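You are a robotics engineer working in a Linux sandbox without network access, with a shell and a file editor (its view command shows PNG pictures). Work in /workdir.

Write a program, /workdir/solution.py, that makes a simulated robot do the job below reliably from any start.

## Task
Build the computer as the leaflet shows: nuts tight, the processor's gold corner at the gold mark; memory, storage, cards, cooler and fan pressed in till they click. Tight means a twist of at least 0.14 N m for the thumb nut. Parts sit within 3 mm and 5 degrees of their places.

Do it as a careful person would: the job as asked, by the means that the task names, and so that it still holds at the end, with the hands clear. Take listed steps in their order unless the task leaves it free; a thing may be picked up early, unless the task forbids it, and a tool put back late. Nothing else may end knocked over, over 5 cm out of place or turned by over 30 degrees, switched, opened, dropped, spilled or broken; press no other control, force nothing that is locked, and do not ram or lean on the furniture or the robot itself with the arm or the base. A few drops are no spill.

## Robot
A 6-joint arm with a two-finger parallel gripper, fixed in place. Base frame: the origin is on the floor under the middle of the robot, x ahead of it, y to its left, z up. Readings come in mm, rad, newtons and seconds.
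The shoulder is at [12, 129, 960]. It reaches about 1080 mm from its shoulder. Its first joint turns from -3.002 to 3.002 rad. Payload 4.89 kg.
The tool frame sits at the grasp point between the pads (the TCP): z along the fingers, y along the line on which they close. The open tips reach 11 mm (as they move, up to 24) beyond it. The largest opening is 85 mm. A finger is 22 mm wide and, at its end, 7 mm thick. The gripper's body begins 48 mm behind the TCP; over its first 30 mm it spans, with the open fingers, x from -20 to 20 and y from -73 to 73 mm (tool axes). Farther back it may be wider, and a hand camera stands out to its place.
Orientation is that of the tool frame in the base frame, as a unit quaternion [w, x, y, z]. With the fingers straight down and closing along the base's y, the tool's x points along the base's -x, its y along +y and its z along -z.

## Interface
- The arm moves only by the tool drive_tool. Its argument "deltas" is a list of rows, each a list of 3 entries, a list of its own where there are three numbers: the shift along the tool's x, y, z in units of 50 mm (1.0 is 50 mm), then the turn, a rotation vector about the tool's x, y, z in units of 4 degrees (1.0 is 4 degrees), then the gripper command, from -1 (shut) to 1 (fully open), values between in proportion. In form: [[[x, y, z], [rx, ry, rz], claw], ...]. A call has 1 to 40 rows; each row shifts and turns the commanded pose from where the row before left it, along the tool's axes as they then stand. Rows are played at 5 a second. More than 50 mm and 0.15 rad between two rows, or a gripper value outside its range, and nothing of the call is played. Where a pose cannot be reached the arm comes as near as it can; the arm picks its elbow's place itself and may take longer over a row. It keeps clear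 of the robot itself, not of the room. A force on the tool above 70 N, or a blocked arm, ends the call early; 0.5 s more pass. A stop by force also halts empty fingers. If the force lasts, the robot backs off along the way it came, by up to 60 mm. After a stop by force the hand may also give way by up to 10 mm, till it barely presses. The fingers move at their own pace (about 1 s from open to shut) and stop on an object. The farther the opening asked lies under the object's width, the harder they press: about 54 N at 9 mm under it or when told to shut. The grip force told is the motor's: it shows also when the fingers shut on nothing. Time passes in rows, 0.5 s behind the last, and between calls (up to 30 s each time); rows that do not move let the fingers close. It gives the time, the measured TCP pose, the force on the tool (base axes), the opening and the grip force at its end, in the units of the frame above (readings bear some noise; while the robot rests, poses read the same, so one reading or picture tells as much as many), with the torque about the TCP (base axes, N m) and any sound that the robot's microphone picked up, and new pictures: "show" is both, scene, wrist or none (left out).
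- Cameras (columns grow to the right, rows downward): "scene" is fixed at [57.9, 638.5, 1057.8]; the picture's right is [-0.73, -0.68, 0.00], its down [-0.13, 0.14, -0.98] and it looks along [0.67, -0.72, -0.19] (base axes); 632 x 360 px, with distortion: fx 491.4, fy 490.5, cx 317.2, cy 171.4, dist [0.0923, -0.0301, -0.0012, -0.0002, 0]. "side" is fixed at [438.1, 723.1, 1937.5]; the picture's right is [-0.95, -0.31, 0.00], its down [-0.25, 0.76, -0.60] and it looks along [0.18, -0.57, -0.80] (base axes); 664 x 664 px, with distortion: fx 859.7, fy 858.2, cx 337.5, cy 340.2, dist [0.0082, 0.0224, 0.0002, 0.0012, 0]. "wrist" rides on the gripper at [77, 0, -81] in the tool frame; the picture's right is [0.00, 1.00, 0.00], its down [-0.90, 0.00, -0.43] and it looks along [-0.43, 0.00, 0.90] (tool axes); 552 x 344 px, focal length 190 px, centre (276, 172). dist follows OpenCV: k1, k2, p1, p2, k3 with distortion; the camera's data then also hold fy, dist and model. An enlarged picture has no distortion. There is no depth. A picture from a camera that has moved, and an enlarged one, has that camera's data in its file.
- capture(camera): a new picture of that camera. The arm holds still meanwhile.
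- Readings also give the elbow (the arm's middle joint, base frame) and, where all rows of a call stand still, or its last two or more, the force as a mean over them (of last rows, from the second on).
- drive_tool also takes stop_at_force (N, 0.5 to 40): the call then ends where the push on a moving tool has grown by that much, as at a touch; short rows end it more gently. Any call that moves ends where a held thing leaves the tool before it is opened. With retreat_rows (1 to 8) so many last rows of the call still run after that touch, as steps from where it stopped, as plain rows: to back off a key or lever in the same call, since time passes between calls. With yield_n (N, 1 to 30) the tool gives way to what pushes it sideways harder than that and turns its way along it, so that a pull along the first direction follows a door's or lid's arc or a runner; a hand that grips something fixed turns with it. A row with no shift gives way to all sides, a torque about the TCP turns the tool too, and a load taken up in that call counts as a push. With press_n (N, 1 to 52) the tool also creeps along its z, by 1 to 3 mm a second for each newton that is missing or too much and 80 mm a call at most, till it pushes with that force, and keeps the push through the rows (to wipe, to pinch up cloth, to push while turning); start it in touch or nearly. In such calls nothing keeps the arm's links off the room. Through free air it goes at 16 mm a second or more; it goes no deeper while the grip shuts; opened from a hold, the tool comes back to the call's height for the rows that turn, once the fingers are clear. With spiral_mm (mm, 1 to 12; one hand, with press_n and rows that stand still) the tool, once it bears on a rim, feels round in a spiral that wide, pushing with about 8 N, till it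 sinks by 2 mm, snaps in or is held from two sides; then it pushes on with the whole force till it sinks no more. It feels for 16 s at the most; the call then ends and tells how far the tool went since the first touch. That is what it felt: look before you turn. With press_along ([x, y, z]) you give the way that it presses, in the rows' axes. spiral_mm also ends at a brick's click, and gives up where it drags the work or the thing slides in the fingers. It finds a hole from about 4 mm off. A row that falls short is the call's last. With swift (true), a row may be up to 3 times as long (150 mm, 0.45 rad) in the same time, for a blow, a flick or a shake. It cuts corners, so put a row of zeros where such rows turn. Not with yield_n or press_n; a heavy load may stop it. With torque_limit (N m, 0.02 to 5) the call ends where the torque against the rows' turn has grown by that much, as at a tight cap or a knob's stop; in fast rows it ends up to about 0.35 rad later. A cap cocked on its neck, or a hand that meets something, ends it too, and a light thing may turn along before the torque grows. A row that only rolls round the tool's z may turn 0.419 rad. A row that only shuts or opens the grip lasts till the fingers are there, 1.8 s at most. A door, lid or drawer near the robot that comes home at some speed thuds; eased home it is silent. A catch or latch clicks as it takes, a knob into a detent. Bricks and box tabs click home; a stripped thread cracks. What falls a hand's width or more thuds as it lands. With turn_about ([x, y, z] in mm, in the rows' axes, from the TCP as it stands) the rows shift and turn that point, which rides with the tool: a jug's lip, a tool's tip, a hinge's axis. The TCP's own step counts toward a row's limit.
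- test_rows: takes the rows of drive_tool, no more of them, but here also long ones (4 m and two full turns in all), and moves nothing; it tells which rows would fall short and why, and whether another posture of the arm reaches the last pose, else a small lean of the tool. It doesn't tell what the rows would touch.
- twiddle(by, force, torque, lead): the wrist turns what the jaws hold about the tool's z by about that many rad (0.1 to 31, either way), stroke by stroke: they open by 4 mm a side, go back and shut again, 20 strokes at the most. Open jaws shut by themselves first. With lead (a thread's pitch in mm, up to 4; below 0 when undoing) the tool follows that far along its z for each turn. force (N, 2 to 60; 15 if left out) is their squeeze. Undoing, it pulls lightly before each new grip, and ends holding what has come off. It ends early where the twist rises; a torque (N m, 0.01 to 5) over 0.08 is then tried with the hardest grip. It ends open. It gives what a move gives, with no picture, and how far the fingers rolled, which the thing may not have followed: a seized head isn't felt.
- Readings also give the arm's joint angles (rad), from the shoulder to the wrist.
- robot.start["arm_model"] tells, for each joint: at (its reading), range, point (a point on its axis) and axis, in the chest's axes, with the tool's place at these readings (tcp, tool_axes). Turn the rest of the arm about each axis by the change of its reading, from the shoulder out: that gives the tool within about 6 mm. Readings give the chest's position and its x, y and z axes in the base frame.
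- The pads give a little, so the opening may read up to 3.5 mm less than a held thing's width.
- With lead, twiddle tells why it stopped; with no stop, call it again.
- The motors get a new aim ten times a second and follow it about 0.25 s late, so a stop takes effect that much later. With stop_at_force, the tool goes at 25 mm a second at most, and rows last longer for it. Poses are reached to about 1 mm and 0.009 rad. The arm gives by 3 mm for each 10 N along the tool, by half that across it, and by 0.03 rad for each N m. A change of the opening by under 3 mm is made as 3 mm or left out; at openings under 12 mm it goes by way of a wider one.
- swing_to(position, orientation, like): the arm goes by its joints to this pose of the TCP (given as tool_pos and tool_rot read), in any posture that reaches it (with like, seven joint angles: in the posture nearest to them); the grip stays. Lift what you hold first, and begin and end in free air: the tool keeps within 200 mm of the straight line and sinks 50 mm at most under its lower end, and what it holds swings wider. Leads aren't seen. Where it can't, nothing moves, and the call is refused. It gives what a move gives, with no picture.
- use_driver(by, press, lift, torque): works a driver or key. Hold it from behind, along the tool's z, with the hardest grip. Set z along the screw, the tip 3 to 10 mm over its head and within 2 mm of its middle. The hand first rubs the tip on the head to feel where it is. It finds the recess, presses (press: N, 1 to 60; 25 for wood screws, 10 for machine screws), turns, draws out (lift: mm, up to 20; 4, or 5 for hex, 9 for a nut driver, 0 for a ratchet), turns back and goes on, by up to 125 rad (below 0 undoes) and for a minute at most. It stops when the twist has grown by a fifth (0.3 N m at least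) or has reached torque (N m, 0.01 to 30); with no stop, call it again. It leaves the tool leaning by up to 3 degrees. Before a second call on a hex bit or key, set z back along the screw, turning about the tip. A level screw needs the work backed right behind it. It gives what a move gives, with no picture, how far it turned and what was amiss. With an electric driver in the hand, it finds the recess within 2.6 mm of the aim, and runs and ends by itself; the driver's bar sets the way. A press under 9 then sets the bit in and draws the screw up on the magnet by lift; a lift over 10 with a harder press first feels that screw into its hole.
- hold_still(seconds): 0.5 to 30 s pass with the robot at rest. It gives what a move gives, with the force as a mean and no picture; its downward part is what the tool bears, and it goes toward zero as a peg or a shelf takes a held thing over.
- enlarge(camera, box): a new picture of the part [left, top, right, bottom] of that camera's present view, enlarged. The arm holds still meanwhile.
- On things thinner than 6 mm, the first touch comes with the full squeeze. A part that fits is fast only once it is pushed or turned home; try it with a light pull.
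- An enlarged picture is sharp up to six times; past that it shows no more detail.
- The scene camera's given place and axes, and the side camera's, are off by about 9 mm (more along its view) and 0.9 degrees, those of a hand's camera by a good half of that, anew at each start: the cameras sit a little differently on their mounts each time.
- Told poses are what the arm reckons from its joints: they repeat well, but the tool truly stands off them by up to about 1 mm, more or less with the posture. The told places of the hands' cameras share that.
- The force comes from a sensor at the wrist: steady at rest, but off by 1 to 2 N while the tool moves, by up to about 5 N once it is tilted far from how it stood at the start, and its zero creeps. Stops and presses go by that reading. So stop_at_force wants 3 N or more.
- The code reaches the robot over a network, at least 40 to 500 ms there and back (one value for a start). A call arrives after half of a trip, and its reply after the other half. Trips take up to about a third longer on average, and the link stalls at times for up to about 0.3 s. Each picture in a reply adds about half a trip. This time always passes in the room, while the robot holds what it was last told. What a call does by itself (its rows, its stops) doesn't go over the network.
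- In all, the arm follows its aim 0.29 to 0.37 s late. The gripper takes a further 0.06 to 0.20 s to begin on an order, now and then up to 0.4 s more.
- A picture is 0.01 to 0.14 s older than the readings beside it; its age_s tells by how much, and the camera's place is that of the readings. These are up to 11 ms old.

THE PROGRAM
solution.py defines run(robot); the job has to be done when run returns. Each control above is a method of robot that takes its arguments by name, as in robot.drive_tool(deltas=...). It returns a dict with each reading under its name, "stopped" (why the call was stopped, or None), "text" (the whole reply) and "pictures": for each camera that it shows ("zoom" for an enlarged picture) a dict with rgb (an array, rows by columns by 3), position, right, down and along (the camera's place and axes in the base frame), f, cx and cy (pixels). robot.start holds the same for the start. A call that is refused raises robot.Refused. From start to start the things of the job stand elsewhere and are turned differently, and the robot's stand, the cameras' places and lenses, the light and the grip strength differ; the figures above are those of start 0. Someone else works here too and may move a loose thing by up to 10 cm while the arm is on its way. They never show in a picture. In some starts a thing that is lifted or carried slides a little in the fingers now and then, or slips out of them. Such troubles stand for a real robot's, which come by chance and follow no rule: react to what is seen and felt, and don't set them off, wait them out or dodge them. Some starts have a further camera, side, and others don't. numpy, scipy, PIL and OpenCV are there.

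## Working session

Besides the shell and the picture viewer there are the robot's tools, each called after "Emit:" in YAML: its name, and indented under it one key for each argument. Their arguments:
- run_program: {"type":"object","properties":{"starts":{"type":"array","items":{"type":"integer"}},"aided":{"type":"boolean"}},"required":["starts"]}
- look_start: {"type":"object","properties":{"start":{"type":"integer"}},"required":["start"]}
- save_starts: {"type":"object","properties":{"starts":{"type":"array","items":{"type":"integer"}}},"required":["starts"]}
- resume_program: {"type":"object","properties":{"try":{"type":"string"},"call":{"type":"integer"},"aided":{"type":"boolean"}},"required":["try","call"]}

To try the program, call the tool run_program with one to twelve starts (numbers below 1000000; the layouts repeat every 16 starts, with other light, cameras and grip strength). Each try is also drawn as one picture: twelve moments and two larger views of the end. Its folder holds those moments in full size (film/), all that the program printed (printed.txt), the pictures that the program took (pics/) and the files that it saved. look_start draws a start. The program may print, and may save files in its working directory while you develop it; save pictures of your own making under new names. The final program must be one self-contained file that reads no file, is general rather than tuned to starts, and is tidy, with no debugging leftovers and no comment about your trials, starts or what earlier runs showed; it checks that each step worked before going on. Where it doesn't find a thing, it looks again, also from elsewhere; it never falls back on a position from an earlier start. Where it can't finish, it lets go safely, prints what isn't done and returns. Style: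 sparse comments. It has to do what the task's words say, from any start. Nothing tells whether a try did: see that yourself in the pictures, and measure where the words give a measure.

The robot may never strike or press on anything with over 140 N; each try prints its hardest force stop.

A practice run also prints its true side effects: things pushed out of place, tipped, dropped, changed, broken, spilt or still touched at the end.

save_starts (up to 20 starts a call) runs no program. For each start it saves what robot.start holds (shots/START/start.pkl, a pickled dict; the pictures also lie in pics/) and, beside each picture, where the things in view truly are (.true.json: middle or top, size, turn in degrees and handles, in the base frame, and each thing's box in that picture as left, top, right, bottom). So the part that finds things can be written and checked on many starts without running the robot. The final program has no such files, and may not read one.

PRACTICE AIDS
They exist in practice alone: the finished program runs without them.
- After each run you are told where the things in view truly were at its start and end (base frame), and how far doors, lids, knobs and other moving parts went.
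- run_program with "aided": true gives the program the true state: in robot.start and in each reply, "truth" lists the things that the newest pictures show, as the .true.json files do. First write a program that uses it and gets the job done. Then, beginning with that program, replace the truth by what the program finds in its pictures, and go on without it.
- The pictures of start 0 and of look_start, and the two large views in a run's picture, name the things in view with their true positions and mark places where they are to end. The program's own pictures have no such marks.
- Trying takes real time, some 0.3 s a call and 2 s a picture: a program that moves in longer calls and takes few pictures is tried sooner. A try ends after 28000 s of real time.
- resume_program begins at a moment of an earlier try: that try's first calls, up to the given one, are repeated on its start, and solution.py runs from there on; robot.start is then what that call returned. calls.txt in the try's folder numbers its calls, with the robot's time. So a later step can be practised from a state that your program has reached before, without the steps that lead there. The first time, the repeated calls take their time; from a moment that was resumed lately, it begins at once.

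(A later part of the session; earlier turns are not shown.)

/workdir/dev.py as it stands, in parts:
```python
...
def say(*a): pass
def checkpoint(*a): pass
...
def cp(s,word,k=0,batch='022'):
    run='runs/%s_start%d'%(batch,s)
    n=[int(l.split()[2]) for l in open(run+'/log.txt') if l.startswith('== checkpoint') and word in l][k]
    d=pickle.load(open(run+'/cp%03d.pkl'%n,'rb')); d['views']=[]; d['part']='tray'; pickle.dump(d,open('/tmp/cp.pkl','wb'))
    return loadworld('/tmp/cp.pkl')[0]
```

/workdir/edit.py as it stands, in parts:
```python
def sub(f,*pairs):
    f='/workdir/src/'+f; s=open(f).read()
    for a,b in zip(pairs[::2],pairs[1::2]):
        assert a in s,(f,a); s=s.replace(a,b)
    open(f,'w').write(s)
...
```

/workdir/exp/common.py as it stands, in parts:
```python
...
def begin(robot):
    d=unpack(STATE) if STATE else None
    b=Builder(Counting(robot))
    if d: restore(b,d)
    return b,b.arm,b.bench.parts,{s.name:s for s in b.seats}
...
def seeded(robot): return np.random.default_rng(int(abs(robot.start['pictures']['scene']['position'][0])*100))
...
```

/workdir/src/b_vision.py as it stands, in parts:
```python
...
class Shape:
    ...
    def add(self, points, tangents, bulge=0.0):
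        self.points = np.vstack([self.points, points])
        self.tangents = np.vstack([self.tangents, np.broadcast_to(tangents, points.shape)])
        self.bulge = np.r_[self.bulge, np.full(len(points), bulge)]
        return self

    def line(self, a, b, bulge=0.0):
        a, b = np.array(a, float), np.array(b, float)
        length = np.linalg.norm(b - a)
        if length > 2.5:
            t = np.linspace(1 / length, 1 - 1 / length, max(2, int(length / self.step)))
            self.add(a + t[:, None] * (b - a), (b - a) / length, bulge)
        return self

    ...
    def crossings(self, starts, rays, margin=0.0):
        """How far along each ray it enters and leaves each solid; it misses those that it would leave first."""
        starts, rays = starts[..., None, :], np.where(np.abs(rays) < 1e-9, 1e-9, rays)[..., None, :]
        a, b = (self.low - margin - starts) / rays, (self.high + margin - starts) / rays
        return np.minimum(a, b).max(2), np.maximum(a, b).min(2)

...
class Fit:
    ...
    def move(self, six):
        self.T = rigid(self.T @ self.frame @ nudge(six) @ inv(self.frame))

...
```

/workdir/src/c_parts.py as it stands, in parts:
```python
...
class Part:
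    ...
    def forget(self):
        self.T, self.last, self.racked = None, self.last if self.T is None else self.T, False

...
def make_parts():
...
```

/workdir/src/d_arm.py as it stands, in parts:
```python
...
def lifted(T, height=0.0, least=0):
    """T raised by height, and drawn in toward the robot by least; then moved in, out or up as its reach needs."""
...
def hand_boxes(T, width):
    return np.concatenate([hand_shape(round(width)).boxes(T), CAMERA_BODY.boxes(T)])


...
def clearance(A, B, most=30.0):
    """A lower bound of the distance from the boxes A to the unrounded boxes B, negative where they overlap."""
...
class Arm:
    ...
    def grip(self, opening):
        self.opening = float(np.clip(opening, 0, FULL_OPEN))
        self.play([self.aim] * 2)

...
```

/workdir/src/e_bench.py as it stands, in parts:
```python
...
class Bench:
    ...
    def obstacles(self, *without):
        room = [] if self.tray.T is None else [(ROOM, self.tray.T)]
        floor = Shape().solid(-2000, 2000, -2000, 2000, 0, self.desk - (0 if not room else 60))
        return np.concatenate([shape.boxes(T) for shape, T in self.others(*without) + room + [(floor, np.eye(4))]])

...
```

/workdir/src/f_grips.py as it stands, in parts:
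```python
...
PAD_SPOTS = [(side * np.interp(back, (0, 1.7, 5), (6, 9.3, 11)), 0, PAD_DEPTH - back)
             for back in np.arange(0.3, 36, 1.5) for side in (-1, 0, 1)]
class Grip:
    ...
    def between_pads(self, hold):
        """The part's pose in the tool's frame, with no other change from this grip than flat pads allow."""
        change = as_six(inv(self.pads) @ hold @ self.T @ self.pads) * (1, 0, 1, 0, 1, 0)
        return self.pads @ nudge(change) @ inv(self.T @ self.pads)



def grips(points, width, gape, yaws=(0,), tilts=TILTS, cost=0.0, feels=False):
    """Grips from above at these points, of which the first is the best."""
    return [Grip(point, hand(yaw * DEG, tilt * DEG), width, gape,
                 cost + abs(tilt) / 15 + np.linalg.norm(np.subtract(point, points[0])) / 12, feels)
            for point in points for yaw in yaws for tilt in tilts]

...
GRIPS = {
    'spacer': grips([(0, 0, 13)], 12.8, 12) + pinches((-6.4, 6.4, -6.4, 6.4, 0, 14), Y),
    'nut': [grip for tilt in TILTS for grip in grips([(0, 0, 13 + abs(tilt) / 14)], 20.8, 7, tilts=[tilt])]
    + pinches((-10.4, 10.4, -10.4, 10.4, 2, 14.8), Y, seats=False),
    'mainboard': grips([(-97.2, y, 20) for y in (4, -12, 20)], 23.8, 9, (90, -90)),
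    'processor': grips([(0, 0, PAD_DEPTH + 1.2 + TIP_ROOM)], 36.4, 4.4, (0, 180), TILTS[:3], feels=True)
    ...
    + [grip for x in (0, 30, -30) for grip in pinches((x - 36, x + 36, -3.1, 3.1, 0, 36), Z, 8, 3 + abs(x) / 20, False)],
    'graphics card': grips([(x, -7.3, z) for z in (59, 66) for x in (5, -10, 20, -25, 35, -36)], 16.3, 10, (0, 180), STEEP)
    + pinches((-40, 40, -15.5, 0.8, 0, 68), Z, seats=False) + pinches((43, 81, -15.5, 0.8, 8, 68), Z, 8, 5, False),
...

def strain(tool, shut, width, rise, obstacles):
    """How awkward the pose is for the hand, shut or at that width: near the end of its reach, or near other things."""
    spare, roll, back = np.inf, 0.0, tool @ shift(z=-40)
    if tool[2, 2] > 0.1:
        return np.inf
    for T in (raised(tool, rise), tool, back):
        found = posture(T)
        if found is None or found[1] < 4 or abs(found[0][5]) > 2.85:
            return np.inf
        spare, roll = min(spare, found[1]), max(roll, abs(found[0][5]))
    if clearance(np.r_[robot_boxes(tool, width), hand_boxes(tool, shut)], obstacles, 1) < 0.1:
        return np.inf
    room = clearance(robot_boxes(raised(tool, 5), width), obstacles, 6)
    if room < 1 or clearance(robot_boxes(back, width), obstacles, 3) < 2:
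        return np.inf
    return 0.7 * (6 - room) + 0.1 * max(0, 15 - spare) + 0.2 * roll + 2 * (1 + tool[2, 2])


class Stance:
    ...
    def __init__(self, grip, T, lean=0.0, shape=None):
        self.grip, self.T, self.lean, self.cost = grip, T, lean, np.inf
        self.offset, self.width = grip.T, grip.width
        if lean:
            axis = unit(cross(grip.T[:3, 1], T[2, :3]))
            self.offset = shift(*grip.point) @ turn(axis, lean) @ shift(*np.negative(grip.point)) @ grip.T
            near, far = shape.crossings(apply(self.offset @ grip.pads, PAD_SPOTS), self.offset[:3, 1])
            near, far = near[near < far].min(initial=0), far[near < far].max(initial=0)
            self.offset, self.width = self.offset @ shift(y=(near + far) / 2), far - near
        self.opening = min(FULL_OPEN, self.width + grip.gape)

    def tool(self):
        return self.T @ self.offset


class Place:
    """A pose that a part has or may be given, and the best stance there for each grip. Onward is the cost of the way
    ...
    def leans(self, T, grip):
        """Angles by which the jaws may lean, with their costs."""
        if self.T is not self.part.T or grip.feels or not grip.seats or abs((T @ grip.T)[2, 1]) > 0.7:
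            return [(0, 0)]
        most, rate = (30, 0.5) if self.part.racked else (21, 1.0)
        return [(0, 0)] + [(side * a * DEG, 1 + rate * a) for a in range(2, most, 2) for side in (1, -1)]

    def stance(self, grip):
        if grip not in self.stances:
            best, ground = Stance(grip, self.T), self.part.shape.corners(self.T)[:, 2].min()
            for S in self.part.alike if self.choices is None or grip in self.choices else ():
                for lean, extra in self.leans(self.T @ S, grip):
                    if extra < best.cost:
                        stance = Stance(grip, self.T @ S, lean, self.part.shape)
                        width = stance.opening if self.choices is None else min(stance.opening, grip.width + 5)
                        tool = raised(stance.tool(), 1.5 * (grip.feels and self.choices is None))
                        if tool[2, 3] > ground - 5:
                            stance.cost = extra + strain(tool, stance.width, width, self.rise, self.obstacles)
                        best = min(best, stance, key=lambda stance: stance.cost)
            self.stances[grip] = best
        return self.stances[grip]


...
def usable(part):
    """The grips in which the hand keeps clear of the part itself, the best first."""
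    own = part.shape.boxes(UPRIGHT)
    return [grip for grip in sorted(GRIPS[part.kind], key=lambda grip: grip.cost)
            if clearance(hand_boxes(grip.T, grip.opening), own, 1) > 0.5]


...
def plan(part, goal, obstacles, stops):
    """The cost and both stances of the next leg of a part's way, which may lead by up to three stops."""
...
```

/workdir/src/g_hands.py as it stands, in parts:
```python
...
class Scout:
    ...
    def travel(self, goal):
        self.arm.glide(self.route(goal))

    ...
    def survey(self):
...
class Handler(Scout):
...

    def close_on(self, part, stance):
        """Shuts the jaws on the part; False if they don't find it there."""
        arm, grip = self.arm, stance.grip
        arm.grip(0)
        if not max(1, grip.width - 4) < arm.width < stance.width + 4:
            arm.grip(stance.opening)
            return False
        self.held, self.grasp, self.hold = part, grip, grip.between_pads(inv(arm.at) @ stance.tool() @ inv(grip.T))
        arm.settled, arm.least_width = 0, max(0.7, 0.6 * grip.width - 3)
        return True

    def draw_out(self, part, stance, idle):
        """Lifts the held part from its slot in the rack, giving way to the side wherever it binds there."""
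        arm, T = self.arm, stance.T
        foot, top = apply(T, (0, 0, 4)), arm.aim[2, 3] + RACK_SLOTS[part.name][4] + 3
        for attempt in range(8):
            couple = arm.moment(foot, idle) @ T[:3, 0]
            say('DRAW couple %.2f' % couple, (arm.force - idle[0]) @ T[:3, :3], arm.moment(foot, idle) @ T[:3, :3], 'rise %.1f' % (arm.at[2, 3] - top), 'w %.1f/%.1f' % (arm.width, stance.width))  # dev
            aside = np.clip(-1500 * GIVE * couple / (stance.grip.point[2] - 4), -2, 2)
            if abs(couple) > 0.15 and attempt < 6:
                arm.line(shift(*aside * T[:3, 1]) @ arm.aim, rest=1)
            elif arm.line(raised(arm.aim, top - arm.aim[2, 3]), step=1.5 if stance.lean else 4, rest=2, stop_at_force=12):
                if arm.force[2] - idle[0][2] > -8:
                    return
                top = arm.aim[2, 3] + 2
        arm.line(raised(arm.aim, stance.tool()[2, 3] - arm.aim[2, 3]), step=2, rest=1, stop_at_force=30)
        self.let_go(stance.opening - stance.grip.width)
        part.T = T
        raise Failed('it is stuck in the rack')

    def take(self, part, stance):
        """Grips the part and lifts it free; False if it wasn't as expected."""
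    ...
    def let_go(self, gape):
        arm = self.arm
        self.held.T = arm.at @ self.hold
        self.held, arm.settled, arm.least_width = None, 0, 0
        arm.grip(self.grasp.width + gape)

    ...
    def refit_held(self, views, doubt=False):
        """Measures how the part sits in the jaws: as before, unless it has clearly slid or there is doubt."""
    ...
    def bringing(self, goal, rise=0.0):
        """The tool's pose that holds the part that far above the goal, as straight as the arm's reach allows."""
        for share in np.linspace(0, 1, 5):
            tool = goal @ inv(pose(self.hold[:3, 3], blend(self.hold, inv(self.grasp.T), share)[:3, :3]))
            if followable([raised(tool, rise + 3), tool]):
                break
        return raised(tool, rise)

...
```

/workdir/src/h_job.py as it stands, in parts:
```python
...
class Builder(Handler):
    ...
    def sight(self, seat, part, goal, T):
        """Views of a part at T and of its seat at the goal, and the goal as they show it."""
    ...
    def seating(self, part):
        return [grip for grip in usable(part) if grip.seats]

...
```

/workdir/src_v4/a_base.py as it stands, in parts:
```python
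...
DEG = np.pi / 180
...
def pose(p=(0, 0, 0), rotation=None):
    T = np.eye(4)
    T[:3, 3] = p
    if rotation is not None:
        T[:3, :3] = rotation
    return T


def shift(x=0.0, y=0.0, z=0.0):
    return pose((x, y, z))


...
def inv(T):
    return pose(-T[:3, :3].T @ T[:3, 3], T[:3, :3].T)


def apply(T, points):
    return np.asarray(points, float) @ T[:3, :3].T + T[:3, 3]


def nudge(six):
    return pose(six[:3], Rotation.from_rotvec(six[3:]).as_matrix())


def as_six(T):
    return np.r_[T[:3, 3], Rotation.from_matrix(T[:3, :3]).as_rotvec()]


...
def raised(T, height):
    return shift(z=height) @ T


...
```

View /tmp/a.png

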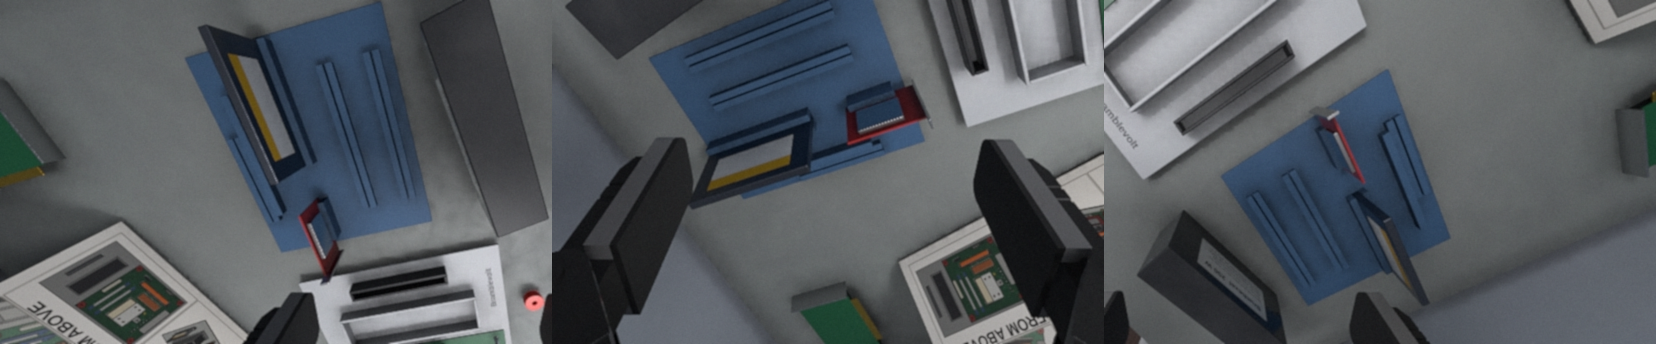

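```bash
cd /workdir; cp -r src src_v5; python3 - <<'E'
from edit import *
sub('f_grips.py',
'def strain(tool, shut, width, rise, obstacles):','def strain(tool, shut, width, rise, obstacles, least_spare=4):',
'found[1] < 4 or','found[1] < least_spare or',
'''                            stance.cost = extra + strain(tool, stance.width, width, self.rise, self.obstacles)
''','''                            spare = 13 if lean and self.part.racked else 4
                            stance.cost = extra + strain(tool, stance.width, width, self.rise, self.obstacles, spare)
''',
"most, rate = (30, 0.5) if self.part.racked else (21, 1.0)","most, rate = (31, 0.8) if self.part.racked else (21, 1.0)",
"for z in (59, 66) for x in (5, -10, 20, -25, 35, -36)]","for z in (59, 52) for x in (5, -10, 20, -25, 35, -33)]",
)
sub('g_hands.py','''        arm.grip(0)
        if not max''','''        arm.grip(self.squeeze(part, stance))
        if not max''',
'''    def close_on(self, part, stance):''','''    def squeeze(self, part, stance):
        return 0

    def close_on(self, part, stance):''',
'''                if arm.force[2] - idle[0][2] > -8:
                    return
''','''                if arm.force[2] - idle[0][2] > -8:
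                    say('DRAWN w %.1f' % arm.width)  # dev
                    if arm.opening:
                        arm.grip(0)
                    if arm.width < stance.grip.width + 1:
                        return
''')
E
cat > exp/lean.py <<'E'
def run(robot):
    b,arm,P,S=begin(robot); rng=seeded(robot)
    b.survey(); checkpoint(b,'surveyed')
    tray=b.bench.tray.T
    P['mainboard'].T0=P['mainboard'].T
    v=int(rng.integers(1000)); old=Place.leans
    for k,name in enumerate(('network card','graphics card','drive')):
        part,seat=P[name],S[name]; light=bool(rng.random()<.67); deep=bool(rng.random()<.5)
        z={'network card':(55,50),'graphics card':(52,52),'drive':(66,58)}[name][deep]
        Place.leans=lambda s,T,g: old(s,T,g)[:None if g.point[2]==z else 1]
        b.squeeze=lambda part,st: 0 if not(light and st.lean) else st.width-5 if name=='graphics card' else st.grip.width-1.5
        T=(tray@shift(z=14) if seat.base=='mainboard' else tray)@seat.T
        say('START',name,'VARIANT light',light,'z',z)
        try:
            goal=Place(part,T,b.bench.obstacles(part),seat.depth+16,b.seating(part))
            for _ in range(3):
                cost,start,end,direct=plan(part,goal,goal.obstacles,lambda:[])
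                if b.take(part,start): break
            b.travel(lifted(b.bringing(end.T,40)))
            seat.base='tray'; seat.T=inv(tray)@T
            for _ in range(2):
                views,seen=b.sight(seat,part,T,arm.at@b.hold); b.refit_held(views,True)
            print(name,'light',light,'z',z,'lean %.0f'%(start.lean/DEG),'grip %.0f'%arm.grip_force,as_six(b.hold@b.grasp.T))
            arm.line(raised(arm.aim,-70),step=5,stop_at_force=4); b.let_go(9); part.forget(); part.fixed=True; arm.move(lifted(raised(arm.aim,90)))
        except Exception as e:
            say('FAILED',name,repr(e)); print(name,'light',light,'z',z,'FAILED',repr(e)); b.held=None; arm.least_width=0; arm.grip(40); arm.move(lifted(arm.aim@shift(z=-60)))
E
./mk.sh exp/lean.py; python3 - <<'E'
from dev import *
import dev
dev.say=print
for s in (66,70,93,68):
    b=cp(s,'surveyed',0,'024'); P=b.bench.parts; S={x.name:x for x in b.seats}
    for n in ('memory stick 1','memory stick 2'): P[n].T=None
    for name in ('network card','graphics card','drive'):
        part,seat=P[name],S[name]; tray=b.bench.tray.T
        T=(tray@shift(z=14) if seat.base=='mainboard' else tray)@seat.T
        goal=Place(part,T,b.bench.obstacles(part),seat.depth+16,b.seating(part)); t=time.time()
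        r=plan(part,goal,goal.obstacles,lambda:[]); print(s,round(r[1].width,1),round(time.time()-t,1)); part.T=None
E
```

```text
PLAN network card (([0, -2, 50], [0.6, 0.0, -0.8], 'y'), 0) 4.4 True
66 4.6 1.5
PLAN graphics card (([-33, -7, 59], [0.5, 0.0, -0.9], 'y'), 22) 25.0 True
66 27.4 2.4
PLAN drive (([-30, 0, 66], [0.7, 0.0, -0.7], 'y'), 12) 17.9 True
66 10.4 1.8
PLAN network card (([-9, -2, 50], [0.5, 0.0, -0.9], 'y'), 8) 11.4 True
70 7.4 1.9
PLAN graphics card (([-25, -7, 59], [0.3, 0.0, -1.0], 'y'), 28) 28.0 True
70 26.3 2.3
PLAN drive (([-30, 0, 66], [0.6, 0.0, -0.8], 'y'), 16) 20.2 True
70 11.5 1.7
PLAN network card (([0, -2, 50], [0.5, 0.0, -0.9], 'y'), 0) 3.1 True
93 4.6 0.9
PLAN graphics card (([-25, -7, 59], [0.5, 0.0, -0.9], 'y'), 16) 19.5 True
93 22.1 2.7
PLAN drive (([-30, 0, 58], [0.7, 0.0, -0.7], 'y'), 0) 8.1 True
93 7 1.8
PLAN network card (([0, -2, 50], [0.1, 0.0, -1.0], 'y'), 0) 1.1 True
68 4.6 0.1
PLAN graphics card (([5, -7, 59], [0.6, 0.0, -0.8], 'y'), 8) 11.5 True
68 19.3 2.9
PLAN drive (([0, 0, 58], [0.5, 0.0, -0.9], 'y'), 0) 3.0 True
68 7 0.5
```

```bash
cd /workdir; python3 - <<'E'
from dev import *
P=make_parts(); seen=set()
for p in P.values():
    if p.kind in seen or p.kind not in GRIPS: continue
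    seen.add(p.kind); bad=[]
    U=usable(p)
    for g in U:
        near, far = p.shape.crossings(apply(g.T @ g.pads, PAD_SPOTS), g.T[:3, 1])
        near, far = near[near < far].min(initial=0), far[near < far].max(initial=0)
        if abs(far-near-g.width)>.6 or abs(far+near)>1: bad.append((g.seats,round(g.width,1),round(near,1),round(far,1)))
    import collections
    print(p.kind,len(U),dict(collections.Counter([tuple(map(float,x)) for x in bad])))
E
```

```text
mainboard 34 {(1.0, 23.8, -202.6, 11.9): 17, (1.0, 23.8, -11.9, 202.6): 17}
processor 102 {(0.0, 37.2, -15.5, 15.5): 4, (0.0, 45.0, -18.2, 18.2): 4}
storage module 335 {}
fan 153 {}
power supply 133 {}
memory stick 264 {}
network card 418 {(0.0, 35.0, -34.5, 17.5): 5, (0.0, 35.0, -17.5, 34.5): 5, (0.0, 58.0, -4.0, 24.0): 1, (0.0, 58.0, -24.0, 4.0): 1, (1.0, 4.6, -4.3, 3.3): 9, (1.0, 4.6, -3.3, 4.3): 9}
graphics card 474 {(1.0, 16.3, -9.9, 8.8): 23, (1.0, 16.3, -8.8, 9.9): 23}
drive 234 {}
nut 57 {(1.0, 20.8, -10.0, 10.0): 9, (0.0, 20.8, -10.0, 10.0): 48}
spacer 57 {(1.0, 12.8, -5.2, 5.2): 8}
cooler 238 {}
```

```bash
cd /workdir; python3 - <<'E'
from edit import *
sub('f_grips.py',
'''            near, far = shape.crossings(apply(self.offset @ grip.pads, PAD_SPOTS), self.offset[:3, 1])
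            near, far = near[near < far].min(initial=0), far[near < far].max(initial=0)
''','''            near, far = grip.girth(shape, self.offset)
''',
'''        return self.pads @ nudge(change) @ inv(self.T @ self.pads)


''','''        return self.pads @ nudge(change) @ inv(self.T @ self.pads)

    def girth(self, shape, tool):
        """From where to where along the closing line the shape lies between the pads, with the tool at that pose."""
        near, far = shape.crossings(apply(tool @ self.pads, PAD_SPOTS), tool[:3, 1])
        inside = (near < far) & (np.abs(near + far) < self.opening + 10)
        return near[inside].min(initial=0), far[inside].max(initial=0)

''',
'''            if clearance(hand_boxes(grip.T, grip.opening), own, 1) > 0.5]''',
'''            if clearance(hand_boxes(grip.T, grip.opening), own, 1) > 0.5
            and np.ptp(grip.girth(part.shape, grip.T)) < grip.width + 0.5]''',
'"""The grips in which the hand keeps clear of the part itself, the best first."""','"""The grips in which only the pads meet the part, and where they should; the best first."""')
E
./mk.sh exp/lean.py; python3 - <<'E'
from dev import *
import dev
P=make_parts(); print({p.kind:len(usable(p)) for p in P.values() if p.kind in GRIPS})
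for s in (66,70,93):
    b=cp(s,'surveyed',0,'024'); P=b.bench.parts; S={x.name:x for x in b.seats}
    for n in ('memory stick 1','memory stick 2','network card'): P[n].T=None
    old=Place.leans
    for name in ('graphics card',):
        Place.leans=lambda s,T,g: old(s,T,g)[:None if g.point[2]==52 else 1]
        part,seat=P[name],S[name]; tray=b.bench.tray.T
        T=(tray@shift(z=14) if seat.base=='mainboard' else tray)@seat.T
        goal=Place(part,T,b.bench.obstacles(part),seat.depth+16,b.seating(part)); t=time.time()
        r=plan(part,goal,goal.obstacles,lambda:[]); print(s,r[1] and (r[1].grip.label,r[1].lean/DEG,round(r[1].width,1)),round(time.time()-t,1)); part.T=None
    Place.leans=old
E
```

```text
{'mainboard': 34, 'processor': 102, 'storage module': 335, 'fan': 153, 'power supply': 133, 'memory stick': 264, 'network card': 400, 'graphics card': 428, 'drive': 234, 'nut': 57, 'spacer': 57, 'cooler': 238}
66 (([-25, -7, 52], [0.5, 0.0, -0.9], 'y'), 24.0, np.float64(28.0)) 1.3
70 (([-25, -7, 52], [0.4, 0.0, -0.9], 'y'), 28.0, np.float64(29.9)) 1.3
93 (([-25, -7, 52], [0.5, 0.0, -0.9], 'y'), 16.0, np.float64(24.0)) 1.3
```

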